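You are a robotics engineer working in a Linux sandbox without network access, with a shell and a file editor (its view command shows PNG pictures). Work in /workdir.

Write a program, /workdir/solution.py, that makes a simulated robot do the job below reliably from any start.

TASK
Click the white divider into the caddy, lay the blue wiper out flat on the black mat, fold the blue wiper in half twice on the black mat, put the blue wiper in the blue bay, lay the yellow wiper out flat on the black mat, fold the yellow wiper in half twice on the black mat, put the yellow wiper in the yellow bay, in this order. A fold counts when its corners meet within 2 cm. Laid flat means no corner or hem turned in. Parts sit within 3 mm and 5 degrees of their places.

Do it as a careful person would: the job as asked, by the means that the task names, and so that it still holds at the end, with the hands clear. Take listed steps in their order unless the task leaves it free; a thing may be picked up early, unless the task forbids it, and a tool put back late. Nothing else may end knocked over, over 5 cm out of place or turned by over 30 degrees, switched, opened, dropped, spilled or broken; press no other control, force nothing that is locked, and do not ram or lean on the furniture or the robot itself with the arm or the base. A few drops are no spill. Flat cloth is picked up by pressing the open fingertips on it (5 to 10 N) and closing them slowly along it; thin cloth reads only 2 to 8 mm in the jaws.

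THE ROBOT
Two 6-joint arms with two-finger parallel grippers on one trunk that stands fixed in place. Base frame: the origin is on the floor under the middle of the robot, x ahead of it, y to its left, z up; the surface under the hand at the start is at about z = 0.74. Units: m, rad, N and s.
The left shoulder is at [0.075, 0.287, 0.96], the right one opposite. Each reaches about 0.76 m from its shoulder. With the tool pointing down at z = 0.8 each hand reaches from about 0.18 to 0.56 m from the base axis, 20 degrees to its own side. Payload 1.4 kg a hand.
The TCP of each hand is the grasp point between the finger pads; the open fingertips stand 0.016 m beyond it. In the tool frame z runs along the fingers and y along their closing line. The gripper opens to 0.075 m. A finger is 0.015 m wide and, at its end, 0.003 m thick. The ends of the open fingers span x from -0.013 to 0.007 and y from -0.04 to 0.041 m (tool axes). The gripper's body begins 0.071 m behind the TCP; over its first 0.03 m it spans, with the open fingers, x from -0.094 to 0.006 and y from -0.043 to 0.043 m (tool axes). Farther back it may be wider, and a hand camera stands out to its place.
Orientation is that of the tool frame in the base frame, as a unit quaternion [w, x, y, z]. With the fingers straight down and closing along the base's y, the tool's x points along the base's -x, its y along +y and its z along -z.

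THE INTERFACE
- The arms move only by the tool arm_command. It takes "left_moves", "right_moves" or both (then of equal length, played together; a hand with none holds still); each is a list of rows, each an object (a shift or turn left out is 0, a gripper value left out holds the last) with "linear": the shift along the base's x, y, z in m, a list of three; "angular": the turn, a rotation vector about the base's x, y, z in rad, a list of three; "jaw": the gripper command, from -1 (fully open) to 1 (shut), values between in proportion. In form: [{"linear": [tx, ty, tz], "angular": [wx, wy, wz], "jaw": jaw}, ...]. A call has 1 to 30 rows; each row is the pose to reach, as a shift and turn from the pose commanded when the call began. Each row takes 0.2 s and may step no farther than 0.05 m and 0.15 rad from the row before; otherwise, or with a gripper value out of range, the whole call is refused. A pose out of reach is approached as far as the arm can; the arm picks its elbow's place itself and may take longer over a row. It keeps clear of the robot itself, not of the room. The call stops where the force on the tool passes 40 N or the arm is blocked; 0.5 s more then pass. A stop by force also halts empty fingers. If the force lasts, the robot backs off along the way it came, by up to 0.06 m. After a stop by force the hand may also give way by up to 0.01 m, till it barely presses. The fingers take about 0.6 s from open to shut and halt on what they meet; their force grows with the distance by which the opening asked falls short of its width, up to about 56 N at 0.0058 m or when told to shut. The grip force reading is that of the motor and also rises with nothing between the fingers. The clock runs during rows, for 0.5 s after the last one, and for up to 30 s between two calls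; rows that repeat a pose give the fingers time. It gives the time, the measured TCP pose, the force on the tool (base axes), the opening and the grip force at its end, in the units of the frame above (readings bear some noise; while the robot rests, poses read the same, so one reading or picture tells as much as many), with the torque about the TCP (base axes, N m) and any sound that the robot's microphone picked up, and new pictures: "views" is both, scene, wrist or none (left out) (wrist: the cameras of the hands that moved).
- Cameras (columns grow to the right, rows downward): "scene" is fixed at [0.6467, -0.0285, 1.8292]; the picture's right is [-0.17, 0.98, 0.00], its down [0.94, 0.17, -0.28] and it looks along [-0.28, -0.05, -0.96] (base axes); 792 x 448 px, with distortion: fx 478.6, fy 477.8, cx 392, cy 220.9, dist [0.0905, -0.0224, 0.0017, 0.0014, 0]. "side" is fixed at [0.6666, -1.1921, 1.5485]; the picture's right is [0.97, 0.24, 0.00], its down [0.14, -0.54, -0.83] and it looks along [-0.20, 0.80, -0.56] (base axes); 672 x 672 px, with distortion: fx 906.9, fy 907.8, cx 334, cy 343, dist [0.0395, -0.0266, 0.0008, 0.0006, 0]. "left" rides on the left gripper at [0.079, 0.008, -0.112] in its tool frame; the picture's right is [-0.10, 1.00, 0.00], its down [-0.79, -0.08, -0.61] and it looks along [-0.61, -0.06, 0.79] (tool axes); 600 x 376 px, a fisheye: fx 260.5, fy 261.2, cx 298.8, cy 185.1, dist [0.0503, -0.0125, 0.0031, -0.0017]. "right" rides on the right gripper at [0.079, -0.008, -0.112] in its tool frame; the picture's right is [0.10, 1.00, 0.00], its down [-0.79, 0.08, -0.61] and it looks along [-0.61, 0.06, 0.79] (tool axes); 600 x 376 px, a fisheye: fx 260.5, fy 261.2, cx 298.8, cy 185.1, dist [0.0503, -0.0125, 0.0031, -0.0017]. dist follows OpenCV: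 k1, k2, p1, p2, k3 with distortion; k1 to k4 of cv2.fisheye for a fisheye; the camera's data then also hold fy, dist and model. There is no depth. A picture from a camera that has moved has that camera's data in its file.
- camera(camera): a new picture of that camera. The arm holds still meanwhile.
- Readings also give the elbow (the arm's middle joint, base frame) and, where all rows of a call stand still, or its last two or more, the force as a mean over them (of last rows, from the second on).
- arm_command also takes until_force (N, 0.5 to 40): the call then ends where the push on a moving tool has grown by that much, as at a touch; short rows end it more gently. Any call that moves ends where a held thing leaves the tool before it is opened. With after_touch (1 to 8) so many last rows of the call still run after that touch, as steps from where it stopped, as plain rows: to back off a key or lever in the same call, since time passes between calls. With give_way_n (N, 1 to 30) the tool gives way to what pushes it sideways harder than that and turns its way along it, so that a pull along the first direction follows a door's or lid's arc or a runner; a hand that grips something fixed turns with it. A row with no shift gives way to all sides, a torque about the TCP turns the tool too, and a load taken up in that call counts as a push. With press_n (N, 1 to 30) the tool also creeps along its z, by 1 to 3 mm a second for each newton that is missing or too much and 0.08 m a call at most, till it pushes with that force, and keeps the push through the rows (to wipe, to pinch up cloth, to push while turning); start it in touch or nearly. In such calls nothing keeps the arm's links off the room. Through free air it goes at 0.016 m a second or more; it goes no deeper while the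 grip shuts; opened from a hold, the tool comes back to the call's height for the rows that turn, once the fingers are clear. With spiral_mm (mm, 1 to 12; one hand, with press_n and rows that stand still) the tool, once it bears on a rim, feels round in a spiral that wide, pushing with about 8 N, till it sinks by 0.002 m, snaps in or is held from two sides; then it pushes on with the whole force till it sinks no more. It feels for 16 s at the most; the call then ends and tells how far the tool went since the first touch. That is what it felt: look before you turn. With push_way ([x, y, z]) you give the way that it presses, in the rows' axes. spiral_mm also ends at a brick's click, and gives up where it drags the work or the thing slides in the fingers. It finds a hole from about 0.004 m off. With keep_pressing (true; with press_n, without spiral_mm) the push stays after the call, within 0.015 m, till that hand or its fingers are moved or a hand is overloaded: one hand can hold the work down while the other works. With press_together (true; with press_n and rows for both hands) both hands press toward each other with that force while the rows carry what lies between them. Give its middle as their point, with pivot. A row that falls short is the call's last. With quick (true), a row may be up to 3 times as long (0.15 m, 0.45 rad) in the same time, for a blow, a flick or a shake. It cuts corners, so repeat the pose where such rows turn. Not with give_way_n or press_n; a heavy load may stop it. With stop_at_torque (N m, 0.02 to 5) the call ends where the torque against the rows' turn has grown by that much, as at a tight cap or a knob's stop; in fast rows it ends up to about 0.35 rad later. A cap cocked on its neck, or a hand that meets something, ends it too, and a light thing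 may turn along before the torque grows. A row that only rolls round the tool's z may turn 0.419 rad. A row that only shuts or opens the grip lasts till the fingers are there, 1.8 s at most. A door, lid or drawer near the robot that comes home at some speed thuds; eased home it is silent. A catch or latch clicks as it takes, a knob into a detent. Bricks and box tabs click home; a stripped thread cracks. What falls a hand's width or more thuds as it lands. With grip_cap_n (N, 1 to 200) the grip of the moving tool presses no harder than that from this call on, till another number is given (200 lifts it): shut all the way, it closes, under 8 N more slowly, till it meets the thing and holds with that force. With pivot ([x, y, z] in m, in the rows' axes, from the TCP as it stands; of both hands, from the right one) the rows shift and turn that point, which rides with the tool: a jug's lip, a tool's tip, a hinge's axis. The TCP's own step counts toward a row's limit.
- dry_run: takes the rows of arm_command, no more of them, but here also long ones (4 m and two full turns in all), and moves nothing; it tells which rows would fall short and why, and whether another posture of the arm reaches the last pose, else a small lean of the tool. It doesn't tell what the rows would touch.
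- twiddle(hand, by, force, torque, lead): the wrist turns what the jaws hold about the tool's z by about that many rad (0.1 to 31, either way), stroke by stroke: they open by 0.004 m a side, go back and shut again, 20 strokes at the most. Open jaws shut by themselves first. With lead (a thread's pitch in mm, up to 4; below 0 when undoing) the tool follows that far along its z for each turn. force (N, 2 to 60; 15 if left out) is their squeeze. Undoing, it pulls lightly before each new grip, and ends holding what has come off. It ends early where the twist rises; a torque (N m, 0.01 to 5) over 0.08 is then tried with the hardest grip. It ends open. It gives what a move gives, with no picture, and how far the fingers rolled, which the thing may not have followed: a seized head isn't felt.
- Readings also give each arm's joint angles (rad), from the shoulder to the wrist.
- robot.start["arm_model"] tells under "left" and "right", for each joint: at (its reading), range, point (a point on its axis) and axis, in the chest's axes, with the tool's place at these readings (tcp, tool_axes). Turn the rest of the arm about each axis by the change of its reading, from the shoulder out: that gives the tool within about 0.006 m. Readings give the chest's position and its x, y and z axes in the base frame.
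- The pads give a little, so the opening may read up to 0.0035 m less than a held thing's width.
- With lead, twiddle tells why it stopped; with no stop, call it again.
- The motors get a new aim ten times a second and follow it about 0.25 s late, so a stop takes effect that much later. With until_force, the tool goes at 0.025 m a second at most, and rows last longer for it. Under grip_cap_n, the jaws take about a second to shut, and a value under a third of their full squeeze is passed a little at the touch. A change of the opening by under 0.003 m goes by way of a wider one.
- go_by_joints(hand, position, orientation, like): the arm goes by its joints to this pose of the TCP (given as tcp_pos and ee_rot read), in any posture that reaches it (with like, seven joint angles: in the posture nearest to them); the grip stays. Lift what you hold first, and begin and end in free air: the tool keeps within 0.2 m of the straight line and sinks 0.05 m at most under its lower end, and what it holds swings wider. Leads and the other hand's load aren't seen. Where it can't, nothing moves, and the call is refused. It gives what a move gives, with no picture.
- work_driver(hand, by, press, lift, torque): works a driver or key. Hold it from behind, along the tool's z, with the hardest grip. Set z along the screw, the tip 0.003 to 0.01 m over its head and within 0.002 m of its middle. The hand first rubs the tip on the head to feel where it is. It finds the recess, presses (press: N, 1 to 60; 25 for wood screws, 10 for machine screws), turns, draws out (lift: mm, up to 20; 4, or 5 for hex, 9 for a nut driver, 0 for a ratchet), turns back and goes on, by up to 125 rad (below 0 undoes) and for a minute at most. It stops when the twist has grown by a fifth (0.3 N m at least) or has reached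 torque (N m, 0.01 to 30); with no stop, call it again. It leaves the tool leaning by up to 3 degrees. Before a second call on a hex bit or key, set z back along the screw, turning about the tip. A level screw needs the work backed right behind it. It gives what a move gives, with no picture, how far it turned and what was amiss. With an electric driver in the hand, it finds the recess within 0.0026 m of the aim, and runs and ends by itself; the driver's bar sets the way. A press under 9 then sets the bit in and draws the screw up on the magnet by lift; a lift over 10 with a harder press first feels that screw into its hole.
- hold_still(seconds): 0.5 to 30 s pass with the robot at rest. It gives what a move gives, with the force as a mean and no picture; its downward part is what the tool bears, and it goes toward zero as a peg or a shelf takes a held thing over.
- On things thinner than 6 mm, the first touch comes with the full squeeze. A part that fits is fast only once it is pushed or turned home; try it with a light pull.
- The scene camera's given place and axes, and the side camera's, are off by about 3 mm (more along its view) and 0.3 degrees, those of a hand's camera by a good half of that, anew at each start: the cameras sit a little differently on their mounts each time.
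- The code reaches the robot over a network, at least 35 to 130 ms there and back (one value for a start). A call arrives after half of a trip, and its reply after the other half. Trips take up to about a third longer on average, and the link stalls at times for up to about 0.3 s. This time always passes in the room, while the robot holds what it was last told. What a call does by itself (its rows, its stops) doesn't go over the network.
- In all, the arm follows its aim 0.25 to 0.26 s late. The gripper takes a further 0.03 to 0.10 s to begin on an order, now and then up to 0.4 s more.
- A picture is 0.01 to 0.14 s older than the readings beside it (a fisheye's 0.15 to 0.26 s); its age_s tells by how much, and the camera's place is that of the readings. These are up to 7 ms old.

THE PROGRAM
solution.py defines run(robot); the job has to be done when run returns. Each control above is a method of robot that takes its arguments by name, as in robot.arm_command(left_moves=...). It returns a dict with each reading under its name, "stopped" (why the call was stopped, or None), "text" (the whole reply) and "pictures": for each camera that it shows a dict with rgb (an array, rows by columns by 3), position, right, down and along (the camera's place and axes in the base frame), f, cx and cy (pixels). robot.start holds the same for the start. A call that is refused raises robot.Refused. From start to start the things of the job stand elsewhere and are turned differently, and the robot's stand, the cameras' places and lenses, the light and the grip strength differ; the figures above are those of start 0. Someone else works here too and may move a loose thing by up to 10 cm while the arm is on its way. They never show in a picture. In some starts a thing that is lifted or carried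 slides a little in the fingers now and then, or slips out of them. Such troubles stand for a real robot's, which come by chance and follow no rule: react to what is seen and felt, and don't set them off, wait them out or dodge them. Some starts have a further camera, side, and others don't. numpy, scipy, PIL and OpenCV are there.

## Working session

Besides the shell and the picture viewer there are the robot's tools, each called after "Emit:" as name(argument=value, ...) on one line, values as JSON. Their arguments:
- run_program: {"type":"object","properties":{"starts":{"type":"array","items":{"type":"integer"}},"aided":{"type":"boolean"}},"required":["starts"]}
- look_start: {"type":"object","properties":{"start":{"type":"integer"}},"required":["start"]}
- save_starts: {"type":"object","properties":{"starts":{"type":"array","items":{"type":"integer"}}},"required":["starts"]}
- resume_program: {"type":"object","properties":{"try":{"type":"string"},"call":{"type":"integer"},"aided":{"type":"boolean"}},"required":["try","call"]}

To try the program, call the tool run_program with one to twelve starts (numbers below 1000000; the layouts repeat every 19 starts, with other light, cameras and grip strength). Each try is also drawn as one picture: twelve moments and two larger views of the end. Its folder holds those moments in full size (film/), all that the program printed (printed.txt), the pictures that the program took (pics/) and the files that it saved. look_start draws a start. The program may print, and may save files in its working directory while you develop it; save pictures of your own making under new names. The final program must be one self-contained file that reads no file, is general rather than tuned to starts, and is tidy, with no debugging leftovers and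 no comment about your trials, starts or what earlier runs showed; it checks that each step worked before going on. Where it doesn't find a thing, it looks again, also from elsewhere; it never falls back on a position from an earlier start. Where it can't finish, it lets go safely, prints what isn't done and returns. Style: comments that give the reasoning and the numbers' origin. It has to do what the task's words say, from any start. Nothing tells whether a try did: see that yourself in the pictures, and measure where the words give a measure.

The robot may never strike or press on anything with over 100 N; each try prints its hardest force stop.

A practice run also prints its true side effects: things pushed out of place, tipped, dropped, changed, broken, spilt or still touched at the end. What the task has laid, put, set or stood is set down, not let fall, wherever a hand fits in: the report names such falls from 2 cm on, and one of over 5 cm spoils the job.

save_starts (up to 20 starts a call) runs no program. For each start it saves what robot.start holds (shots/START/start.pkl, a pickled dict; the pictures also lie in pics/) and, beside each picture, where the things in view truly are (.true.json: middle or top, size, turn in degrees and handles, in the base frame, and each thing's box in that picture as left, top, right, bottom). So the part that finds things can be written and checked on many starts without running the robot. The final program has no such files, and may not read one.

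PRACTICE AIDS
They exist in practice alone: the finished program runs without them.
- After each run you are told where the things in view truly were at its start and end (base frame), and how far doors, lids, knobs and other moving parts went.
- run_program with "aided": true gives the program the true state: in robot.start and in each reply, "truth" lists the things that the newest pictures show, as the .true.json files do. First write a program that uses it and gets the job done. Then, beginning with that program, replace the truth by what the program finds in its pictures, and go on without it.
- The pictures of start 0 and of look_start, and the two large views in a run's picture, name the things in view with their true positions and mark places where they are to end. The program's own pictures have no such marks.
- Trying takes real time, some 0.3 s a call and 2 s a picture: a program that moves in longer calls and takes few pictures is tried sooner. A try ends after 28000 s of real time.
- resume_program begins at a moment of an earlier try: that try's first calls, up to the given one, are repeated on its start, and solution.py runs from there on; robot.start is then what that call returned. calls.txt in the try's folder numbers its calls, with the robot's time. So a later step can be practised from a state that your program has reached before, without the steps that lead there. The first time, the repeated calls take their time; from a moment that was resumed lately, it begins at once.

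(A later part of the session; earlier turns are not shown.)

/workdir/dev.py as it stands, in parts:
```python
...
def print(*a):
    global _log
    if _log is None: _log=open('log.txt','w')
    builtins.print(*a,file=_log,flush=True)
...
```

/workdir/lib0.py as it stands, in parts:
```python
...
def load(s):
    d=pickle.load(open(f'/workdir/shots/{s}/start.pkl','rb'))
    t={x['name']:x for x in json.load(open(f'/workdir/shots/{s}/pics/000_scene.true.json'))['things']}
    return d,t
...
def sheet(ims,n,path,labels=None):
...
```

```bash
cd /workdir; cat parts/30_arms.py; cat lg; cat sn.py
```

```text
# ----------------------------------------------------------------------------------------------
# The arms. A pose is (place of the fingertips, orientation of the tool).
# ----------------------------------------------------------------------------------------------

HANDS = ("left", "right")
SIDE = {"left": 1, "right": -1}
TIP = np.array([-0.003, 0.0, 0.016])  # middle of the fingers' ends, from the TCP, in tool axes
OPEN = 0.075
POINT_DOWN = Rotation.from_matrix(np.diag([-1.0, 1.0, -1.0]))
# Link lengths and joint ranges, read off robot.start["arm_model"].
SHOULDER_OUT, SHOULDER_Z, UPPER_ARM, FOREARM, WRIST_LINK = 0.02, 0.96, 0.264, 0.2522, 0.074
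WRIST_FROM_TCP = np.array([-0.0442, 0.0, -0.1665])
# The hand's camera hangs under a tool that leans outward: at this tilt it clears the table by 2 cm.
LOW_TILT = 38


def tool(yaw, tilt=0.0):
    """Fingers down, closing across the heading yaw, their tips leaning that way by tilt."""
    return Rotation.from_euler("ZY", [yaw, -tilt], degrees=True) * POINT_DOWN


def yaw_and_tilt(turn):
    across, fingers = turn.as_matrix().T[1:]
    yaw = wrap(heading(across) - 90)
    return yaw, np.degrees(np.arctan2(fingers @ toward(yaw), -fingers[2]))


class Hand:
    """One arm's reach, and what its camera has shown about the error of its readings."""

    # The error (rotation vector, shift) is taken as offsets of the six joints, plus the scene
    # camera's own offset, plus a part that changes over a hand's width, plus the gears' play.
    JOINT_SPREAD = np.radians([1.5, 2.5, 3.5, 4.0, 1.5, 2.5]) ** 2
    FRAME_SPREAD = np.diag([0.006] * 3 + [0.006] * 3) ** 2
    LOCAL_SPREAD = np.diag([0.005] * 3 + [0.002] * 3) ** 2
    PLAY_SPREAD = np.diag([0.003] * 3 + [0.0015] * 3) ** 2

    def __init__(self, name, start):
        self.name = name
        self.base = at(start["arm_model"][name]["point"][0], SHOULDER_Z)
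        self.sightings, self.weights = [], []

    def posture(self, tip, turn):
        """Inverse kinematics: least room to a joint's end (rad), the joints' axes and places."""
        axes = turn.as_matrix()
        wrist = tip + axes @ (WRIST_FROM_TCP - TIP)
        out = unit(at(wrist - self.base, 0))
        across = np.array([-out[1], out[0], 0.0])
        pitch = np.arctan2(axes[:, 2] @ out, axes[2, 2]) % (2 * np.pi)
        shoulder = self.base + SHOULDER_OUT * out
        knuckle = wrist - WRIST_LINK * (np.sin(pitch) * out + np.cos(pitch) * UP)
        span = knuckle - shoulder
        cosine = (span @ span - UPPER_ARM ** 2 - FOREARM ** 2) / (2 * UPPER_ARM * FOREARM)
        bend = np.arccos(min(max(cosine, -1), 1))
        lift = np.arctan2(span @ out, span[2]) - np.arctan2(FOREARM * np.sin(bend),
                                                            UPPER_ARM + FOREARM * np.cos(bend))
        elbow = shoulder + UPPER_ARM * (np.sin(lift) * out + np.cos(lift) * UP)
        swing = np.sin(pitch) * UP - np.cos(pitch) * out
        # The elbow reads 0.24 rad when straight; it is kept 0.3 rad short of that singularity.
        room = min(bend - 0.3, 2.814 - bend, 2.059 - lift, 1.535 + lift,
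                   1.535 - abs(pitch - lift - bend - 0.24),
                   2.059 - np.arccos(min(max(-axes[:, 0] @ swing, -1), 1)))
        return (room, np.array([UP, across, across, across, swing, axes[:, 2]]),
                np.array([self.base, shoulder, elbow, knuckle, wrist, wrist]))

    def bearing(self, point):
        return heading(point - self.base)

    def least_tilt(self, tip, yaw, least=0):
        """The least tilt with which the fingertips reach a place, or None."""
        most = min(80, LOW_TILT + 250 * max(tip[2] - TABLE_Z - 0.01, 0))
        error = self.error(tip, tool(yaw, least))
        read_tip, undo = tip - error[3:], Rotation.from_rotvec(-error[:3])
        for tilt in np.arange(min(least, most), most + 1, 2):
            if self.posture(read_tip, undo * tool(yaw, tilt))[0] > 0.13:
                return tilt
        return None

    def pose(self, tip, yaw, least=0):
        tilt = self.least_tilt(tip, yaw, least)
        return tip, tool(yaw, max(least, LOW_TILT) if tilt is None else tilt)

    def _features(self, tip, turn):
        _, axes, places = self.posture(tip, turn)
        jacobian = np.hstack([axes, np.cross(axes, tip - places)]).T
        return jacobian, np.concatenate([tip / 0.12, turn.as_matrix().ravel() / 1.2])

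    def _kinship(self, a, b):
        near = np.exp(-0.5 * np.sum((a[1] - b[1]) ** 2))
        return (a[0] * self.JOINT_SPREAD) @ b[0].T + self.FRAME_SPREAD + near * self.LOCAL_SPREAD

    def error(self, tip, turn):
        """The expected error of the readings at a pose (Gaussian process regression)."""
        if not self.sightings:
            return np.zeros(6)
        here = self._features(tip, turn)
        error = sum(self._kinship(here, s[0]) @ w for s, w in zip(self.sightings, self.weights))
        # The play stays as last seen so long as the hand has hardly moved.
        still = np.exp(-0.5 * np.sum((here[1] - self.sightings[-1][0][1]) ** 2) / 0.6 ** 2)
        return error + still * self.PLAY_SPREAD @ self.weights[-1]

    def learn(self, tip, turn, error, spread):
        self.sightings = self.sightings[-19:] + [(self._features(tip, turn), error, spread)]
        matrix = np.block([[self._kinship(a[0], b[0]) + (a is b) * (a[2] + self.PLAY_SPREAD)
                            for b in self.sightings] for a in self.sightings])
        errors = np.concatenate([s[1] for s in self.sightings])
        self.weights = np.linalg.solve(matrix, errors).reshape(-1, 6)

    def corrected(self, pose, sign):
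        """From a read pose to the true one (sign 1), or back (sign -1)."""
        error = sign * self.error(*pose)
        return pose[0] + error[3:], Rotation.from_rotvec(error[:3]) * pose[1]


class Arms:
    """Moves the hands to true poses and gives pictures with true camera places."""

    def __init__(self, robot):
        self.robot, self.reply = robot, robot.start
        self.hand = {name: Hand(name, robot.start) for name in HANDS}
        self.commanded = {name: self.read(name) for name in HANDS}
        self.landmarks = None
        self.tint = {}

    def read(self, name):
        w, x, y, z = self.reply[name + "_ee_rot"]
        turn = Rotation.from_quat([x, y, z, w])
        return self.reply[name + "_tcp_pos"] + turn.apply(TIP), turn

    def where(self, name):
        return self.hand[name].corrected(self.read(name), 1)

    def gap(self, name):
        return self.reply[name + "_finger_gap"]

    def push(self, name):
        """How hard the hand bears on what is under it."""
        return self.reply.get(name + "_mean force", self.reply[name + "_force"])[2]

    def play(self, rows, views=None, **options):
        """Play each hand's rows of (fingertips, orientation, opening), given as they are read.

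        Tells whether all of them were reached.
        """
        count = len(next(iter(rows.values())))
        if "press_n" in options:
            options["push_way"] = [0, 0, -1]  # along leaning fingers it would skid
        for first in range(0, count, 30):
            call = dict(options)
            for name in rows:
                tip, turn = self.commanded[name]
                moves = call[name + "_moves"] = []
                for to, to_turn, gap in rows[name][first:first + 30]:
                    shift = to - to_turn.apply(TIP) - tip + turn.apply(TIP)
                    moves.append({"linear": shift.tolist(),
                                  "angular": (to_turn * turn.inv()).as_rotvec().tolist()})
                    if gap is not None:
                        moves[-1]["jaw"] = float(np.clip(1 - 2 * gap / OPEN, -1, 1))
                    self.commanded[name] = to, to_turn
            if views and first + 30 >= count:
                call["views"] = views
            self.reply = self.robot.arm_command(**call)
            short = bool(self.reply["stopped"]) or "out of reach" in self.reply["text"]
            if short or "press_n" in options:
                self.commanded.update({name: self.read(name) for name in rows})
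            if short:
                return False
        return True

    def move(self, ways, speed=0.15, gap=None, rest=0, **options):
        """Move hands together through true poses: ways holds a pose or a list for each hand."""
        ways = {name: way if isinstance(way, list) else [way] for name, way in ways.items()}
        rows, last = {name: [] for name in ways}, dict(self.commanded)
        for stage in zip(*ways.values()):
            goal = {name: self.hand[name].corrected(pose, -1) for name, pose in zip(ways, stage)}
            shift = {name: goal[name][0] - last[name][0] for name in ways}
            swing = {name: (goal[name][1] * last[name][1].inv()).as_rotvec() for name in ways}
            # A row lasts 0.2 s and may turn 0.15 rad.
            count = max(int(max(norm(shift[name]) / (0.2 * speed), norm(swing[name]) / 0.12))
                        for name in ways) + 1
            for name, share in itertools.product(ways, np.arange(1, count + 1) / count):
                rows[name].append((last[name][0] + share * shift[name],
                                   Rotation.from_rotvec(share * swing[name]) * last[name][1], gap))
            last = goal
        return self.play({name: r + r[-1:] * rest for name, r in rows.items()}, **options)

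    def stay(self, names, gaps, **options):
        """Hold the pose for one row for each opening in gaps (None leaves the fingers be)."""
        return self.play({name: [(*self.commanded[name], gap) for gap in gaps] for name in names},
                         **options)

    def rise(self, names, height, **options):
        """Lift straight up, leaning the tool only where the reach needs it."""
        poses = {name: self.where(name) for name in names}
        done = self.move({name: self.hand[name].pose(tip + height * UP, *yaw_and_tilt(turn))
                          for name, (tip, turn) in poses.items()}, **options)
        self.settle(names)
        return done

    def settle(self, names):
        """In free air the arm rests where it is told: this sheds what pressing left unknown."""
        self.commanded.update({name: self.read(name) for name in names})

    def picture(self, camera):
        """The picture that came with the last move, or a new one, without its colour cast."""
        cam = self.reply["pictures"].pop(camera, None)
        cam = dict(cam or self.robot.camera(camera=camera)["pictures"][camera])
        cam["rgb"] = cam["rgb"] * self.tint.get(camera, np.ones(3, np.float32))
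        cam["clear"] = np.ones(cam["rgb"].shape[:2], bool)
        if camera in HANDS:
            cam["clear"] = clear_of_gripper(cam, *self.read(camera), self.gap(camera))
        return cam

    def look(self, name):
        """A picture of the hand's camera at its true place; the hand learns from it."""
        cam, hand, (tip, turn) = self.picture(name), self.hand[name], self.read(name)
        layers, guess = edge_layers(cam), hand.error(tip, turn)
        # Unseen, the hand may be 6 degrees (30 pixels) off; later, a degree or two.
        tries = [(0.06, 0.012, (30, 20, 10, 5, 3, 3))]
        if len(hand.sightings) > 1:
            tries = [(0.015, 0.006, (12, 7, 4, 3))]
        for angle, shift, reaches in tries:
            spread = np.diag([angle] * 3 + [shift] * 3) ** 2
            error, information, fitted = fit_edges(lambda x: displaced(cam, x, tip), layers,
                                                   self.landmarks, guess, spread, reaches)
            if len(fitted) >= 35:
                hand.learn(tip, turn, error, np.linalg.inv(information / 2 + np.eye(6) * 100))
                break
        return displaced(cam, hand.error(tip, turn), tip)


def clear_of_gripper(cam, tip, turn, gap):
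    """The pixels of a hand's camera that lie inside its image circle and beside the gripper."""
    g = gap / 2
    # Hulls, in tool axes, that just cover a finger and the gripper's body in the picture.
    finger = np.array([(0.004, g - 0.001, 0.018), (0.004, g + 0.005, 0.018),
                       (0.008, g + 0.013, -0.03), (0.012, g + 0.021, -0.068),
                       (0.004, g + 0.02, -0.082), (-0.055, g - 0.002, -0.068),
                       (0.008, g - 0.001, -0.068)])
    body = [(0.008, s * y, z) for s in (1, -1)
            for y, z in ((0.044, -0.071), (0, -0.071), (0.04, -0.095), (0.03, -0.125))]
    clear = np.zeros(cam["rgb"].shape[:2], np.uint8)
    cv2.circle(clear, (round(cam["cx"]), round(cam["cy"])), clear.shape[1] // 2 - 2, 1, -1)
    for solid in (finger, finger * [1, -1, 1], body):
        pixels = project(cam, tip + turn.apply(solid - TIP))
        cv2.fillConvexPoly(clear, cv2.convexHull(pixels.astype(np.int32)), 0)
    return clear > 0


#!/bin/bash
# lg run [height] : sheet + short log
cd /workdir; date +%T; python3 sn.py 1950 ${2:-260} "runs/$1*/s*.png"; cat runs/$1*/log.txt | grep -E "${3:-TRUTH|>>|Trouble|Error|TEST|line }" | cut -c1-170 | head -${4:-40}; for d in runs/$1*; do tail -1 $d/calls.txt; done
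import sys,glob,os,re
from lib0 import *
# sn.py ncols height patterns : flow layout of snapshots
n=int(sys.argv[1]); H=int(sys.argv[2]); rows=[[]]; w=0
for p in sys.argv[3:]:
    last=None
    for f in sorted(glob.glob(p),key=lambda f:[int(x) for x in re.findall(r'\d+',f)]):
        im=cv2.imread(f); k=H/im.shape[0]; im=cv2.resize(im,(int(im.shape[1]*k),H),interpolation=cv2.INTER_AREA if k<1 else cv2.INTER_CUBIC)
        cv2.putText(im,re.search(r'start(\d+)',f).group(1)+' '+os.path.basename(f)[:-4],(3,14),0,0.45,(60,60,255),1)
        if w+im.shape[1]>n: rows.append([]); w=0
        rows[-1].append(im); w+=im.shape[1]
rows=[np.hstack(r) for r in rows if r] or [np.zeros((8,8,3),np.uint8)]; W=max(r.shape[1] for r in rows)
cv2.imwrite('/workdir/tmp/a.png',np.vstack([np.pad(r,((0,0),(0,W-r.shape[1]),(0,0))) for r in rows]))
```

```bash
cd /workdir; cat dev.py; cat solution.py
```

```text
"""Development layer: loads the parts, logs to log.txt, keeps the truth."""
import glob, time, os, re, builtins, pickle, traceback
for _f in sorted(glob.glob('/workdir/parts/*.py')): exec(compile(open(_f).read(),_f,'exec'))
A=np.array
np.set_printoptions(suppress=True,linewidth=200,precision=4)
_log=None
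def print(*a):
    global _log
    if _log is None: _log=open('log.txt','w')
    builtins.print(*a,file=_log,flush=True)
TRUTH={}
class Spy:
    def __init__(s,robot): s.r=robot; s.start=robot.start; s.Refused=robot.Refused; s.n=0; s.t=robot.start.get('t',0); s.keep(robot.start)
    def keep(s,r):
        for x in r.get('truth',[]): TRUTH[x['name']]=x
    def __getattr__(s,name):
        def f(**kw):
            t0=time.time(); r=getattr(s.r,name)(**kw); s.n+=1; s.keep(r)
            if name=='arm_command':
                who='/'.join(x.name for x in traceback.extract_stack()[:-1] if x.name not in('play','g','<module>','_run_code','_run_module_as_main','run','move'))[-26:]
                o=''
                for h in HANDS:
                    if h+'_moves' in kw: o+=' | %s %s F%s gap %.1f g%.0f'%(h[0],r[h+'_tcp_pos'],r.get(h+'_mean force',r[h+'_force']),r[h+'_finger_gap']*1e3,r[h+'_grasp_force'])
                print('#%d %s t%.0f(+%.1f)'%(s.n,who,r['t'],r['t']-s.t)+o); s.t=r['t']
                for l in r['text'].split('\n'):
                    if not l.startswith(('t:','left_','right_','chest','left joints','right joints','stops so far')): print('      >>',l[:170])
            return r
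        return f
_learn=Hand.learn
def learn(s,tip,turn,e,sp):
    g=s.error(tip,turn); _learn(s,tip,turn,e,sp); n=s.error(tip,turn)
    print('   look',s.name[0],np.degrees(n[:3]).round(1),(n[3:]*1e3).round(1),'change',np.degrees(n[:3]-g[:3]).round(1),((n-g)[3:]*1e3).round(1),'sd %.1f'%(np.sqrt(np.diag(sp)[3:].max())*1e3))
Hand.learn=learn
def guard(f):
    def g(robot):
        try: f(Spy(robot))
        except Exception: print(traceback.format_exc()); builtins.print('EXC')
    return g
def seed(): return int(re.search(r'start(\d+)',os.getcwd()).group(1))
def own(name): return A(TRUTH[name+' wiper']['own_corners'])
def show(n):
    t=TRUTH.get(n+' wiper')
    if t: print('   TRUTH',n,t['own_corners'],t['lies_open'],t['top_z'])
_n=[0]
def save(im,label=''):
    im=np.ascontiguousarray(np.clip(im,0,255).astype(np.uint8)); cv2.putText(im,label,(4,im.shape[0]-6),0,0.45,(255,255,255),1)
    _n[0]+=1; cv2.imwrite('s%03d.png'%_n[0],im[:,:,::-1]); print('SNAP',_n[0],label)
def snap(c,name,label='',mid=None,r=(0.27,0.3),res=0.0016):
    m=A(TRUTH['black mat']['top'] if mid is None else mid)
    v=TopView(c,m[:2]-r,m[:2]+r,0.744,res); im=np.clip(v.rgb,0,255).astype(np.uint8)
    for i,p in enumerate(own(name)):
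        q=tuple(np.round(v.cell(p)).astype(int)); cv2.circle(im,q,2,(255,0,0),-1); cv2.putText(im,str(i),q,0,0.45,(255,255,255),1)
    save(im,label); show(name)
def tipview(c,label=''): save(cv2.resize(c['rgb'][60:240,190:410],None,fx=1.5,fy=1.5,interpolation=cv2.INTER_CUBIC),label)
def true_arms(robot):
    if 'arm_model' not in robot.start: robot.start['arm_model']=pickle.load(open('/workdir/shots/%d/start.pkl'%(seed()%19),'rb'))['arm_model']
    a=Arms(robot)
    if 'black mat' not in TRUTH: a.picture('scene')
    m=A(TRUTH['black mat']['top']); k=at(TRUTH['wiper caddy']['centre'],0.744)
    a.landmarks=np.vstack([edge_points(rectangle(m,.43,.4,0),False,0,0.008),edge_points(rectangle(m+[.107,-.024,-.003],.714,1.192,0),True,0,0.015)]+[edge_points(rectangle(k+[s*.095,0,0],.151,.152,0),True,1,0.005) for s in(1,-1)])
    return a,m
def d_park(a,names=HANDS):
    a.move({n:(A([0.18,0.53*SIDE[n],0.93]),tool(45*SIDE[n])) for n in names},speed=0.2,views='scene'); a.settle(names); return a.picture('scene')
def d_mask(f,name):
    v=(f[...,2]-f[...,0])/(f[...,2]+f[...,0]+20); return v>0.25 if name=='blue' else v<-0.38
def d_inward(c,name,p,r=0.03):
    v=TopView(c,p[:2]-r,p[:2]+r,p[2],0.001); d=v.points[d_mask(v.rgb,name)]-p; return heading(d[norm(d,axis=1)<r].mean(0))
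def d_spot(p,diag,yaw,gap,m=0.01):
    y=toward(yaw+90); return A(p)+sum(e*(m+gap/2*abs(y@e)) for e in(toward(diag+45),toward(diag-45)))
def d_yaw(a,h,pts,cands):
    def cost(y):
        c=0
        for p,turn in pts:
            t=a.hand[h].least_tilt(p,y+turn); c+=1000 if t is None else t+0.1*abs(wrap(y+turn-a.hand[h].bearing(p)))
        return c
    return min(cands,key=cost)
def d_line(a,h,p,q,y0,y1,n=5,t0=0,t1=0): return [a.hand[h].pose(mix(p,q,k/n),mix(y0,y1,k/n),mix(t0,t1,k/n)) for k in range(1,n+1)]
def d_pinch(a,G,gap,F=7,n=3,pics=False,hover=0.07):
    """G: hand -> (tip on the surface, yaw[, tilt])"""
    P={h:a.hand[h].pose(*g) for h,g in G.items()}
    a.move({h:a.hand[h].pose(p+hover*UP,*yaw_and_tilt(R)) for h,(p,R) in P.items()},gap=gap,rest=1,views='wrist'); a.settle(P); [a.look(h) for h in P]
    a.move({h:[(p+.015*UP,R),(p+.002*UP,R)] for h,(p,R) in P.items()},speed=0.06)
    a.stay(P,[None]*5,press_n=F,views='wrist' if pics else None)
    if pics: [tipview(a.picture(h),'press %d'%(gap*1e3)) for h in P]
    a.stay(P,list(np.linspace(gap,0,n+1)[1:]),press_n=F,views='wrist' if pics else None)
    if pics: [tipview(a.picture(h),'shut %.1f'%(a.gap(h)*1e3)) for h in P]
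def must(ok):
    if not ok: raise Trouble('short')
def d_down(a,P,gap,F,hover=0.07):
    must(a.move({h:a.hand[h].pose(p+hover*UP,*yaw_and_tilt(R)) for h,(p,R) in P.items()},gap=gap,rest=1,views='wrist')); a.settle(P); [a.look(h) for h in P]
    for h in P: P[h]=a.hand[h].pose(P[h][0],*yaw_and_tilt(P[h][1]))
    must(a.move({h:[(p+.015*UP,R),(p+.002*UP,R)] for h,(p,R) in P.items()},speed=0.06))
    a.stay(P,[None]*4,press_n=F)
def d_slide(a,G,F=3,gap=0.01):
    """G: hand -> (point, yaw, shift)"""
    P={h:a.hand[h].pose(at(g[0],0.744),g[1]) for h,g in G.items()}
    d_down(a,P,gap,F)
    a.move({h:(a.where(h)[0]+G[h][2],a.where(h)[1]) for h in G},speed=0.04,press_n=F); a.rise(G,0.07)
def d_shut(a,names,gap,F=7,shift=None,n=4):
    if shift is None: a.stay(names,[gap/2,0,0],press_n=F)
    else: a.play({h:[(a.commanded[h][0]+shift[h]*min(k/n,1),a.commanded[h][1],gap*max(1-k/n,0)) for k in range(1,n+3)] for h in names},press_n=F)
def d_fold1(a,name,yaw0,gap,mg=0.014,tilt=36,H=0.8,zend=0.008,over=0.0):
    C=own(name); C=C[np.argsort([heading(p-C.mean(0)) for p in C])] # near-right, far-right, far-left, near-left
    u=unit(at(C[1]+C[2]-C[0]-C[3],0)); v=np.cross(UP,u); mid=at(C.mean(0),0.744); P={}; sh={}; inner={}
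    for h,i in(('left',2),('right',1)):
        s=SIDE[h]; yaw=heading(u)-yaw0*s; p=at(d_spot(C[i],heading(-u-s*v),yaw,gap,mg),0.744); P[h]=a.hand[h].pose(p,yaw)
        y=toward(yaw+90); y=y*np.sign(y@(-u-1.01*s*v)); sh[h]=y*gap/2; inner[h]=p+sh[h]
    d_down(a,P,gap,7); d_shut(a,HANDS,gap,shift={h:sh[h]*0.6 for h in HANDS}); print('TEST gaps',a.gap('left'),a.gap('right'))
    W={h:[] for h in HANDS}
    for h in HANDS:
        d=(inner[h]-mid)@u; base=inner[h]-d*u+SIDE[h]*v*0.006; y,t=yaw_and_tilt(P[h][1])
        for k in range(1,9):
            th=np.pi*k/8; W[h].append(a.hand[h].pose(base+u*(d*np.cos(th)-over*k/8)+UP*(H*d*np.sin(th)+zend*k/8),y,mix(t,tilt,k/8)))
    must(a.move({h:W[h][:4] for h in W},speed=0.1,views='wrist')); [save(a.picture(h)['rgb'][:260,100:500]) for h in HANDS]
    must(a.move({h:W[h][4:] for h in W},speed=0.1,rest=1,views='both')); [tipview(a.picture(h)) for h in HANDS]; sideview(a,name)
    return u,v,{h:W[h][-1] for h in W}
def sideview(a,name,r=130):
    c=a.picture('side'); u,v=project(c,own(name).mean(0)).astype(int); save(cv2.resize(c['rgb'][max(v-r,0):v+r//2,max(u-r,0):u+r],None,fx=1.5,fy=1.5)); show(name)
def d_frame(name):
    C=own(name); C=C[np.argsort([heading(p-C.mean(0)) for p in C])]
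    u=unit(at(C[1]+C[2]-C[0]-C[3],0)); return C,u,np.cross(UP,u),at(C.mean(0),0.744)
def d_laydown(a,E,way,L,name,pics=True,clear=0.02,drag=0.02,zend=0.004):
    """E: hand -> end pose on the surface"""
    def seq(*ws): return {h:[a.hand[h].pose(p-way*s+UP*z,*yaw_and_tilt(R)) for s,z in ws] for h,(p,R) in E.items()}
    must(a.move(seq((L+drag,L+clear)),speed=0.08,rest=4,views='wrist' if pics else None))
    if pics: [save(a.picture(h)['rgb'][:260,150:450]) for h in E]; sideview(a,name)
    must(a.move(seq((L+drag-0.02,L-0.01),(drag,0.012),(0,zend)),speed=0.07,views='wrist' if pics else None))
    if pics: [save(a.picture(h)['rgb'][:260,100:500]) for h in E]; show(name)
def spread(name,l=''):
    C=own(name); print('TEST',l,'spread %.0f'%(max(norm((p-q)[:2]) for p in C for q in C)*1e3),((C-C[0])*1e3).round().astype(int).tolist(),'top',TRUTH[name+' wiper']['top_z'])
def d_fold2(a,name,back=0.07,gap=0.07,F=8,hold=0.008,way=-1,zend=0.006,h='right',tilt=0,roll=0,drag=0.02):
    C=own(name); C=C[np.argsort(C[:,1])]; r,l=C[:2].mean(0),C[2:].mean(0); v=unit(at(l-r,0)); u=np.cross(v,UP); C=own(name)
    sg=np.sign(((l+r)/2-A(TRUTH[name+' wiper']['centre']))@u)
    p=at((l+r)/2-sg*u*back,0.746); P={h:a.hand[h].pose(p,heading(u),tilt)}
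    d_down(a,P,gap,F); a.stay(P,[gap*2/3,gap/3,hold,hold],press_n=F,views='wrist'); save(a.picture(h)['rgb'][:260,150:450],'%g %g %.1f'%(back,F,a.gap(h)*1e3))
    print('TEST',back,gap,F,'gap',a.gap(h),a.reply[h+'_grasp_force'],'moved',((own(name)-C)@v*1e3).round())
    L=0.1425-gap/2+0.005; a.rise(P,L+0.025,speed=0.08)
    e=p+way*v*0.05; d_laydown(a,{h:(e,P[h][1])},way*v,L,name,clear=0.025,zend=zend,drag=drag); spread(name,'laid')
    return e,u,v,P[h][1]
def d_strip(name):
    """centre, unit along the strip, unit from crease to hems"""
    C=own(name); j=1+np.argmin(norm(C[1:]-C[0],axis=1)); p=(C[0]+C[j])/2; q=(C.sum(0)-C[0]-C[j])/2
    v=unit(at(p-q,0)); u=np.cross(v,UP); u=u*np.sign(((p+q)/2-A(TRUTH[name+' wiper']['centre']))@u)
    return at((p+q)/2-u*0.07,0.746),v,u
def pairs(name,l=''):
    C=own(name); j=1+np.argmin(norm(C[1:]-C[0],axis=1)); k=[i for i in(1,2,3) if i!=j]; print('TEST',l,'pairs',((C[0]-C[j])*1e3).round(),((C[k[0]]-C[k[1]])*1e3).round(),'top',TRUTH[name+' wiper']['top_z'])
def d_turn(a,name,to,ang,F=3):
    c,v,u=d_strip(name); v=v*np.sign(v[1]); R=lambda k:Rotation.from_euler('z',ang*k,degrees=True)
    pos=lambda h,k: mix(c,at(to,0.746),k)+R(k).apply(SIDE[h]*v*0.115)
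    yaw={h:a.hand[h].bearing(pos(h,0.5))-ang/2 for h in HANDS}
    P={h:a.hand[h].pose(pos(h,0),yaw[h],10) for h in HANDS}; d_down(a,P,0.03,F)
    dz={h:a.where(h)[0][2]-0.746 for h in HANDS}
    a.move({h:[a.hand[h].pose(pos(h,k)+dz[h]*UP,yaw[h]+ang*k,10) for k in np.arange(1,7)/6] for h in HANDS},speed=0.06,press_n=F); a.rise(HANDS,0.07)
def d_fold2b(a,name,gap=0.05,hold=0.007,F=8,mg=0.014,tilt=26,way=-1,taut=0.004,zend=0.006,drag=0.02):
    c,v,u=d_strip(name); u=u*np.sign(u[1]); v=v*np.sign(v[0]); C=own(name)
    def see(l): save(np.hstack([a.picture(h)['rgb'][5:235,225:375]*1.5 for h in HANDS]),l); print('TEST',l,a.gap('left'),a.gap('right'),a.reply['left_grasp_force'],a.reply['right_grasp_force'],own(name)[:,2],((own(name)-C)@v*1e3).round())
    P={h:a.hand[h].pose(c+SIDE[h]*u*(0.07-mg),heading(-SIDE[h]*u),tilt) for h in HANDS}
    d_down(a,P,gap,F); a.stay(HANDS,[gap*0.7,0.02],press_n=F,views='wrist'); see('20'); a.stay(HANDS,[hold,hold],press_n=F,views='wrist'); see('shut')
    L=0.1425-gap/2+0.005
    def go(z,d=0,dy=0): return {h:(p+UP*z+d*v+SIDE[h]*u*dy,R) for h,(p,R) in P.items()}
    a.move({h:[go(0.02)[h],go(L+0.025,0,taut)[h]] for h in HANDS},speed=0.08,rest=3,views='wrist'); see('up')
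    d_laydown(a,go(0,way*0.05,taut),way*v,L,name,pics=False,clear=0.025,zend=zend,drag=drag); sideview(a,name); spread(name,'laid')
    return go(zend,way*0.05,taut),way*v
def d_lay2(a,E,way,L,roll=0,drag=0.02,zend=0.006,clear=0.03,zdrag=0.014):
    ax=np.cross(UP,way)
    def seq(*ws): return {h:[(p-way*s+UP*z,Rotation.from_rotvec(ax*np.radians(r))*R) for s,z,r in ws] for h,(p,R) in E.items()}
    must(a.move(seq((L+drag,L+clear,0)),speed=0.1,rest=4,views='wrist')); print('TEST hang',own('blue')[:,2])
    must(a.move(seq((L+drag-0.02,L-0.01,roll*0.2),(drag,zdrag,roll),(0,zend,roll)),speed=0.07,views='wrist'))
def d_foldE(a,name,gap=0.04,hold=0.004,F=12,mg=0.016,me=0.014,tilt=22,taut=0.002,roll=0,x0=0.36):
    c,v,u=d_strip(name); u=u*np.sign(u[1]); v=v*np.sign(v[0]); C=own(name); held=np.argsort(C@v)[:2]; free=np.argsort(C@v)[2:]
    def see(l,w=100): save(np.hstack([a.picture(h)['rgb'][40:250,300-w:300+w]*1.4 for h in HANDS]),l); print('TEST',l,a.gap('left'),a.gap('right'),a.reply['left_grasp_force'],a.reply['right_grasp_force'],own(name).tolist())
    p0=c-v*(0.14-me-gap/2)
    P={h:a.hand[h].pose(p0+SIDE[h]*u*(0.07-mg),heading(-SIDE[h]*u),tilt) for h in HANDS}
    d_down(a,P,gap,F); a.stay(HANDS,[gap*0.7,gap*0.35,hold,hold],press_n=F,views='wrist'); see('shut')
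    L=0.285-me-gap
    def go(*ws): return {h:[(p+UP*z+(x-p0[0])*v+SIDE[h]*u*taut,Rotation.from_rotvec(u*np.radians(r))*R) for x,z,r in ws] for h,(p,R) in P.items()}
    must(a.move(go((p0[0],0.02,0),(x0+0.04,L*0.7,0),(x0-0.03,L+0.035,0)),speed=0.1,rest=4,views='wrist')); see('hang')
    must(a.move(go((x0-0.02,L,0),(x0+0.14,L-0.125,0)),speed=0.07,rest=2,views='wrist')); see('half',200,['right'])
    e=own(name)[free].mean(0); xe=p0[0]+(e-p0)@v+me+gap; du=(e-p0)@u+0.07; print('TEST xe',xe,du)
    P={h:(p+du*u,R) for h,(p,R) in P.items()}
    must(a.move(go((xe+0.04,L-0.145,roll/2),(xe+0.005,0.04,roll),(xe-0.004,0.025,roll)),speed=0.06,rest=2,views='wrist')); see('over',200)
    must(a.move(go((xe,0.008,roll)),speed=0.04,rest=2,views='wrist')); see('down',200)
    a.stay(HANDS,[0.015,0.03,0.04,0.05],views='wrist'); see('open',200)
    a.rise(HANDS,0.06,speed=0.06,views='wrist'); see('off',200); spread(name,'free')
def runno(): return int(re.search(r'(\d+)_start',os.getcwd()).group(1))
def d_foldA(a,name,gap=0.072,hold=0.004,holdc=0.003,F=12,mg=0.024,tilt=28,taut=0.0,off=0.0,sg=1,n=3,x0=0.41,free=True):
    c,v,u=d_strip(name); u=u*np.sign(u[1]); v=v*np.sign(v[0]); C=own(name)
    def see(l,w=70): save(np.hstack([a.picture(h)['rgb'][5:235,300-w:300+w]*1.4 for h in HANDS]),l); print('TEST',l,a.gap('left'),a.gap('right'),a.reply['left_grasp_force'],a.reply['right_grasp_force'],own(name)[:,2],((own(name)-C)@v*1e3).round(),((own(name)-C)@u*1e3).round())
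    P={h:a.hand[h].pose(c+v*off+SIDE[h]*u*(0.07-mg),heading(-SIDE[h]*u),tilt) for h in HANDS}
    d_down(a,P,gap,F); a.stay(HANDS,list(np.linspace(gap,0.02,n+1)[1:]),press_n=F,views='wrist'); see('20')
    a.play({h:[(*a.commanded[h],g)]*2 for h,g in(('left',holdc),('right',hold))},press_n=F,views='wrist'); see('shut')
    def go(*ws): return {h:[(p+UP*z+(x-c[0])*v+SIDE[h]*u*taut,R) for x,z in ws] for h,(p,R) in P.items()}
    for k in range(2):
        if a.move(go((c[0],0.03),(c[0],0.15),(x0-sg*0.09,0.155)),speed=0.08,rest=4,views='wrist'): break
    see('hang')
    a.move(go((x0-sg*0.09,0.135),(x0+sg*0.08,0.012),(x0+sg*0.09,0.006)),speed=0.07,views='wrist'); spread(name,'laid'); save(a.picture('right')['rgb'][60:260,60:540]*1.3)
    if not free: return
    a.move({h:(a.where(h)[0]+0.006*UP,a.where(h)[1]) for h in HANDS},gap=0.03,rest=2)
    a.move({h:(a.where(h)[0]+0.05*UP+0.02*sg*v+SIDE[h]*u*0.03,a.where(h)[1]) for h in HANDS},speed=0.06,rest=2,views='wrist'); spread(name,'free'); save(a.picture('right')['rgb'][40:240,100:500]*1.3)
def d_plough(a,h,pin,out,gap,F=14,roll=2,hold=0.002,n=5,share=0.9,yaw=None,more=0,tilt=0):
    """pin: where the pinning finger stands; out: heading to the other finger"""
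    o=toward(out); b=a.hand[h].bearing(pin)
    if yaw is None: yaw=min((out+90,out-90),key=lambda y:abs(wrap(y-b)))
    p=at(pin,0.745)+o*gap/2+(toward(yaw)*0.007+UP*0.003)*(tilt>5); R=Rotation.from_rotvec(np.cross(UP,o)*np.radians(roll))*tool(yaw,tilt)
    must(a.move({h:(p+0.07*UP,R)},gap=gap,rest=1,views='wrist')); a.settle([h]); a.look(h)
    must(a.move({h:[(p+.015*UP,R),(p+.002*UP,R)]},speed=0.06)); a.stay([h],[None]*4,press_n=F)
    q,S=a.commanded[h]
    a.play({h:[(q-share*o*(gap-g)/2,lean(S,out,more*(1-g/gap)**2),g) for g in list(np.linspace(gap,hold,n+1)[1:])+[hold]]},press_n=F,views='wrist'); tipview(a.picture(h),'shut %.1f %.0f'%(a.gap(h)*1e3,a.reply[h+'_grasp_force']))
    return yaw
def lean(R,to,deg): return Rotation.from_rotvec(np.cross(UP,toward(to))*np.radians(deg))*R  # the wrist goes toward the heading
def d_held(a,h,name,l=''):
    C=own(name); p=a.where(h)[0]; i=np.sort(np.argsort(norm(C-p,axis=1))[:2]); print('TEST',l,h,'gap %.1f f %.0f'%(a.gap(h)*1e3,a.reply[h+'_grasp_force']),i,((C[i]-p)*1e3).round().tolist())
def d_foldC(a,name,lw=180,bite=0.024,out=0.014,mg=0.015,xfree=0.53,zrel=0.018,tl=45,t2=(30,18),flip=0,hold=0.002,over=0.012,F=14):
    c,v,u=d_strip(name); u=u*np.sign(u[1]); v=v*np.sign(v[0]); C=own(name); held=np.argsort(C@v)[:2]; free=np.argsort(C@v)[2:]; gap=bite+out; H=heading(v); K=at(C[held].mean(0),0.745)
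    def see(l,w=100,hs=HANDS): save(np.hstack([a.picture(h)['rgb'][30:260,300-w:300+w]*1.4 for h in hs]),l); print('TEST',l,a.gap('left'),a.gap('right'),a.reply['left_grasp_force'],a.reply['right_grasp_force'],own(name).tolist())
    K2=K; pr=K+v*bite+u*0.016; yr=d_plough(a,'right',pr,H+180,gap,hold=hold,F=F)
    a.move({'right':(pr+0.003*UP,lean(tool(yr),H-90,t2[1]))},views='wrist'); pairs(name,'right'); d_held(a,'right',name)
    pl=K+v*bite+u*(0.14-mg); yl=d_plough(a,'left',pl,H+180,gap,hold=0.001,F=8,tilt=tl); pairs(name,'left')
    P={'left':(pl,lean(tool(yl),H+90,t2[0])),'right':(pr,lean(tool(yr),H-90,t2[1]))}
    def go(*ws): return {h:[(p+UP*z+(x-pr[0])*v,lean(R,180,t)) for x,z,t in ws] for h,(p,R) in P.items()}
    L=0.285-bite; xc=xfree-0.1425; r=0.1425-bite
    must(a.move(go((pr[0],0.02,0),(0.36,0.36+L+0.07-xfree,10),(xc,r+0.015,0)),speed=0.07,rest=2,views='wrist')); a.settle(HANDS); [a.look(h) for h in HANDS]; see('half',200,['right'])
    e=own(name)[free].mean(0); xe=pr[0]+(e-pr)@v-bite+over; du=(e-K2)@u; print('TEST xe',xe,du)
    P={h:(p+du*u,R) for h,(p,R) in P.items()}
    must(a.move(go((xe-0.01,0.04,flip),(xe,zrel,flip)),speed=0.06,rest=2,views='wrist')); see('down',150,['right'])
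    o={'left':v if lw==180 else u,'right':v}
    a.play({h:[(a.commanded[h][0]+o[h]*g/2,a.commanded[h][1],g) for g in(0.015,0.03,0.045,0.045)] for h in HANDS},views='wrist'); tipview(a.picture('right'),'open')
    a.move({h:(a.where(h)[0]+0.06*UP+0.03*SIDE[h]*u,a.where(h)[1]) for h in HANDS},speed=0.06,views='wrist'); tipview(a.picture('right'),'off'); spread(name,'free'); d_park(a); sideview(a,name)
import sys; sys.path.insert(0,'/workdir')
from dev import *
@guard
def run(robot):
    a,m=true_arms(robot); name='blue'; d_foldC(a,name,xfree=0.5,tl=39,t2=(39,14),mg=0.015,**{49:dict(bite=0.034,hold=0.005),50:dict(bite=0.03,hold=0.004),51:dict(bite=0.04,hold=0.005)}[runno()])
```

View /workdir/start0/pics/000_side.png

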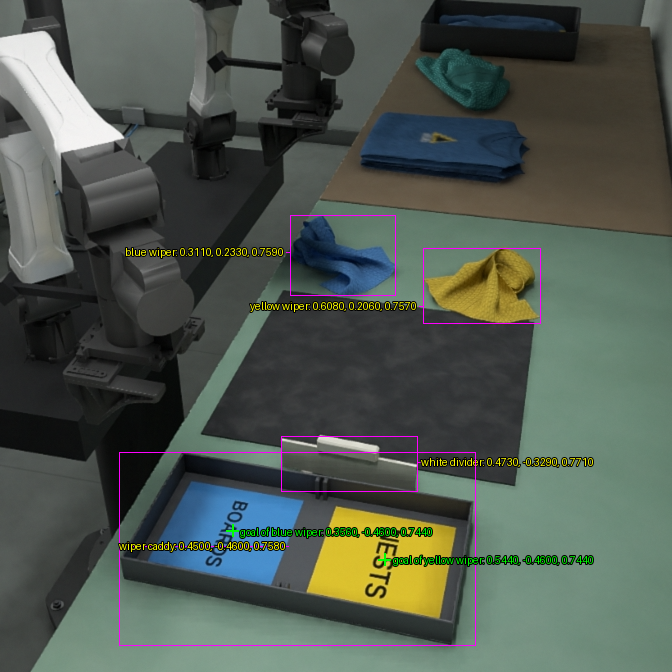

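```bash
cd /workdir; cat lib0.py; cat shots/0/pics/*scene*.true.json | python3 -c "
import json,sys
for t in json.load(sys.stdin): print(t)" | cut -c1-700; ls runs/002_start0/pics | head -50; cat t_col.py
```

```text
import pickle, json, numpy as np, cv2
def load(s):
    d=pickle.load(open(f'/workdir/shots/{s}/start.pkl','rb'))
    t={x['name']:x for x in json.load(open(f'/workdir/shots/{s}/pics/000_scene.true.json'))['things']}
    return d,t
def project(c,P):
    P=np.asarray(P,float); d=P-np.asarray(c['position'])
    x=d@np.asarray(c['right']);y=d@np.asarray(c['down']);z=d@np.asarray(c['along'])
    k=np.asarray(c.get('dist',np.zeros(5)))
    if c.get('model')=='fisheye':
        r=np.hypot(x,y)+1e-12; th=np.arctan2(r,z); t2=th*th
        td=th*(1+t2*(k[0]+t2*(k[1]+t2*(k[2]+t2*k[3]))))
        u=x/r*td; v=y/r*td
    else:
        a=x/z;b=y/z;r2=a*a+b*b; s=1+r2*(k[0]+r2*(k[1]+r2*k[4]))
        u=a*s+2*k[2]*a*b+k[3]*(r2+2*a*a); v=b*s+k[2]*(r2+2*b*b)+2*k[3]*a*b
    return np.stack([c['f']*u+c['cx'],c.get('fy',c['f'])*v+c['cy']],-1)
def topview(c,x0,x1,y0,y1,z,res):
    xs=np.arange(x0,x1,res); ys=np.arange(y0,y1,res)
    X,Y=np.meshgrid(xs,ys,indexing='ij')
    uv=project(c,np.stack([X,Y,X*0+z],-1)).astype(np.float32)
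    return cv2.remap(c['rgb'],uv[...,0],uv[...,1],cv2.INTER_CUBIC)
def loadpic(path):
    c=json.load(open(path[:-4]+'.json')); c['rgb']=cv2.imread(path)[:,:,::-1].copy(); return c
def sheet(ims,n,path,labels=None):
    h=max(i.shape[0] for i in ims); w=max(i.shape[1] for i in ims)
    out=np.zeros((h*((len(ims)+n-1)//n),w*n,3),np.uint8)
    for k,i in enumerate(ims):
        i=np.ascontiguousarray(i).copy()
        if labels is not None: cv2.putText(i,str(labels[k]),(4,18),0,0.55,(255,60,60),2)
        out[(k//n)*h:(k//n)*h+i.shape[0],(k%n)*w:(k%n)*w+i.shape[1]]=i
    cv2.imwrite(path,out[:,:,::-1])
time_s
things
000_left.json
000_left.png
000_right.json
000_right.png
000_scene.json
000_scene.png
000_side.json
000_side.png
001_left.json
001_left.png
001_right.json
001_right.png
001_scene.json
001_scene.png
002_left.json
002_left.png
002_right.json
002_right.png
003_left.json
003_left.png
006_left.json
006_left.png
008_right.json
008_right.png
010_right.json
010_right.png
011_right.json
011_right.png
013_right.json
013_right.png
015_right.json
015_right.png
016_right.json
016_right.png
021_scene.json
021_scene.png
from dev import *
from builtins import print
from scipy.optimize import minimize
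D=sum([pickle.load(open(f,'rb')) for f in glob.glob('runs/022*/dry.pkl')],[])
st=pickle.load(open('shots/0/start.pkl','rb')); H={h:Hand(h,st) for h in HANDS}
G=A([[-0.003,0,0.0],[-0.065,0,-0.09],[-0.02,0,-0.09],[0.079,0,-0.112]])
def pts(h,p,q):
    R=Rotation.from_quat(q); _,ax,pl=H[h].posture(p,R)
    return np.vstack([p+R.apply(G-TIP),pl[4],pl[3],mix(pl[3],pl[2],0.25),mix(pl[3],pl[2],0.5)])
two=[(pts('left',*P['left']),pts('right',*P['right']),'other arm' in t) for P,r,t in D if len(P)==2 and 'body' not in t]
d=A([norm(a[:,None]-b[None],axis=2) for a,b,_ in two]); y2=A([t for *_,t in two])
def smin(x,k=0.003): x=x.reshape(len(x),-1); m=x.min(1); return m-k*np.log(np.exp(-(x-m[:,None])/k).sum(1))
def cl(r,k=0.002): return smin(d-r[:,None]-r[None],k)
def loss(c,y): return np.log1p(np.log1p(np.exp(np.clip(np.where(y,c,-c)/0.003,-30,30)))).mean()
r0=A([0.015,0.04,0.04,0.03,0.05,0.05,0.05,0.05])
r=minimize(lambda r:loss(cl(r),y2)+5*((r-r0)**2).sum(),r0).x; c=cl(r,1e-5); print(r,len(y2),y2.sum())
for m in(0,0.005,0.01,0.015,0.02): print(m,'missed',(y2&(c>m)).sum(),'lost',(~y2&(c<m)).sum())
one=[(pts(h,*P[h])*[1,SIDE[h],1],'body' in t,'another posture' in t) for P,r,t in D if len(P)==1 for h in P if 'other arm' not in t]
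one=[o for o in one if not o[2]]
X=A([o[0] for o in one]); y=A([o[1] for o in one])
def cb(v,k=0.002):
    q=X-v[:3]; a=norm(np.maximum(q,0),axis=2)+np.minimum(q.max(2),0)-v[6:]
    q=np.stack([norm(X[...,:2]-[v[5],0.3],axis=2)-v[3],X[...,2]-v[4]],-1); b=norm(np.maximum(q,0),axis=2)+np.minimum(q.max(2),0)-v[6:]
    return smin(np.hstack([a,b]),k)
for z in(1.0,1.2):
  o=minimize(lambda v:loss(cb(v),y)+5*((v[6:]-r)**2).sum(),np.r_[0.17,0.43,0.86,0.06,z,0.06,r]); print(o.x,o.fun)
  c=cb(o.x,1e-5); print(len(y),y.sum())
  for m in(0,0.005,0.01,0.015,0.02): print(m,'missed',(y&(c>m)).sum(),'lost',(~y&(c<m)).sum())
print(X[y&(c>0.015)][:8,[0,3,5]].reshape(-1,9))
# facing hands: least tilt for a spacing
for phi in(0,-35,55):
  for dd in(0.11,0.16,0.255):
    mid=A([0.43,-0.06,0.745]); out=[]
    for t in range(0,41,5):
        P={h:(mid+SIDE[h]*toward(90+phi)*dd/2,tool(phi-90*SIDE[h],t)) for h in HANDS}
        a,b=[pts(h,P[h][0],P[h][1].as_quat()) for h in HANDS]
        out.append('%d:%.0f/%.2f'%(t,1e3*(norm(a[:,None]-b[None],axis=2)-r[:,None]-r[None]).min(),min(H[h].posture(*P[h])[0] for h in P)))
    print(phi,dd,*out)
```

```bash
cd /workdir; cat > t1.py <<'E'
from lib0 import *
ims=[]
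for s in (0,1,4,6,8,16):
    st,L=pickle.load(open(f'runs/004_start{s}/cal.pkl','rb'))
    c=L[0][1]; ims.append(cv2.resize(c['rgb'],(640,362),interpolation=cv2.INTER_AREA)); print(s,c['rgb'].shape,c['position'],c['f'])
sheet(ims,3,'tmp/a.png',[0,1,4,6,8,16])
ims=[cv2.imread(f'runs/002_start0/pics/{n}_right.png')[:,:,::-1] for n in ('001','002','008','010','013','016')]
sheet(ims,3,'tmp/b.png')
E
python3 t1.py; python3 -c "
from lib0 import *
d,t=load(0)
for k,v in t.items(): print(v)
" | cut -c1-600
```

```text
0 (448, 792, 3) [ 0.6467 -0.0285  1.8292] 478.6
1 (448, 792, 3) [ 0.7456 -0.1757  1.7714] 458.9
4 (448, 792, 3) [ 0.4892 -0.1981  2.2263] 567.8
6 (448, 792, 3) [ 0.2286 -0.2228  1.8071] 349.5
8 (448, 792, 3) [ 0.7231 -0.2829  2.1381] 597.4
16 (448, 792, 3) [0.4016 0.1882 2.1823] 503.4
{'name': 'white divider', 'centre': [0.473, -0.329, 0.771], 'size': [0.179, 0.028, 0.062], 'yaw': -3.0, 'tilt': 0, 'foot_top_z': [0.74, 0.802], 'box': [258, 219, 290, 300]}
{'name': 'blue wiper', 'centre': [0.311, 0.233, 0.759], 'corners': [[0.251, 0.325, 0.741], [0.232, 0.234, 0.741], [0.375, 0.124, 0.742], [0.39, 0.306, 0.743]], 'top_z': 0.806, 'own_corners': [[0.251, 0.325, 0.741], [0.273, 0.221, 0.741], [0.31, 0.146, 0.741], [0.39, 0.306, 0.743]], 'lies_open': 0.31, 'box': [476, 203, 570, 286]}
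{'name': 'black mat', 'top': [0.47, -0.09, 0.743], 'size': [0.4, 0.43], 'yaw': -90.0}
{'name': 'blue bay', 'top': [0.356, -0.46, 0.744], 'size': [0.178, 0.18], 'yaw': -90.0}
{'name': 'yellow wiper', 'centre': [0.608, 0.206, 0.757], 'corners': [[0.64, 0.289, 0.741], [0.486, 0.208, 0.741], [0.576, 0.099, 0.744], [0.692, 0.13, 0.741]], 'top_z': 0.798, 'own_corners': [[0.574, 0.253, 0.741], [0.655, 0.202, 0.741], [0.692, 0.13, 0.741], [0.486, 0.208, 0.741]], 'lies_open': 0.33, 'box': [447, 308, 541, 404]}
{'name': 'yellow bay', 'top': [0.544, -0.46, 0.744], 'size': [0.178, 0.18], 'yaw': -90.0}
{'name': 'wiper caddy', 'centre': [0.45, -0.46, 0.758], 'size': [0.186, 0.376, 0.036], 'yaw': -90.0, 'tilt': 0, 'foot_top_z': [0.74, 0.776], 'box': [149, 156, 282, 333]}
```

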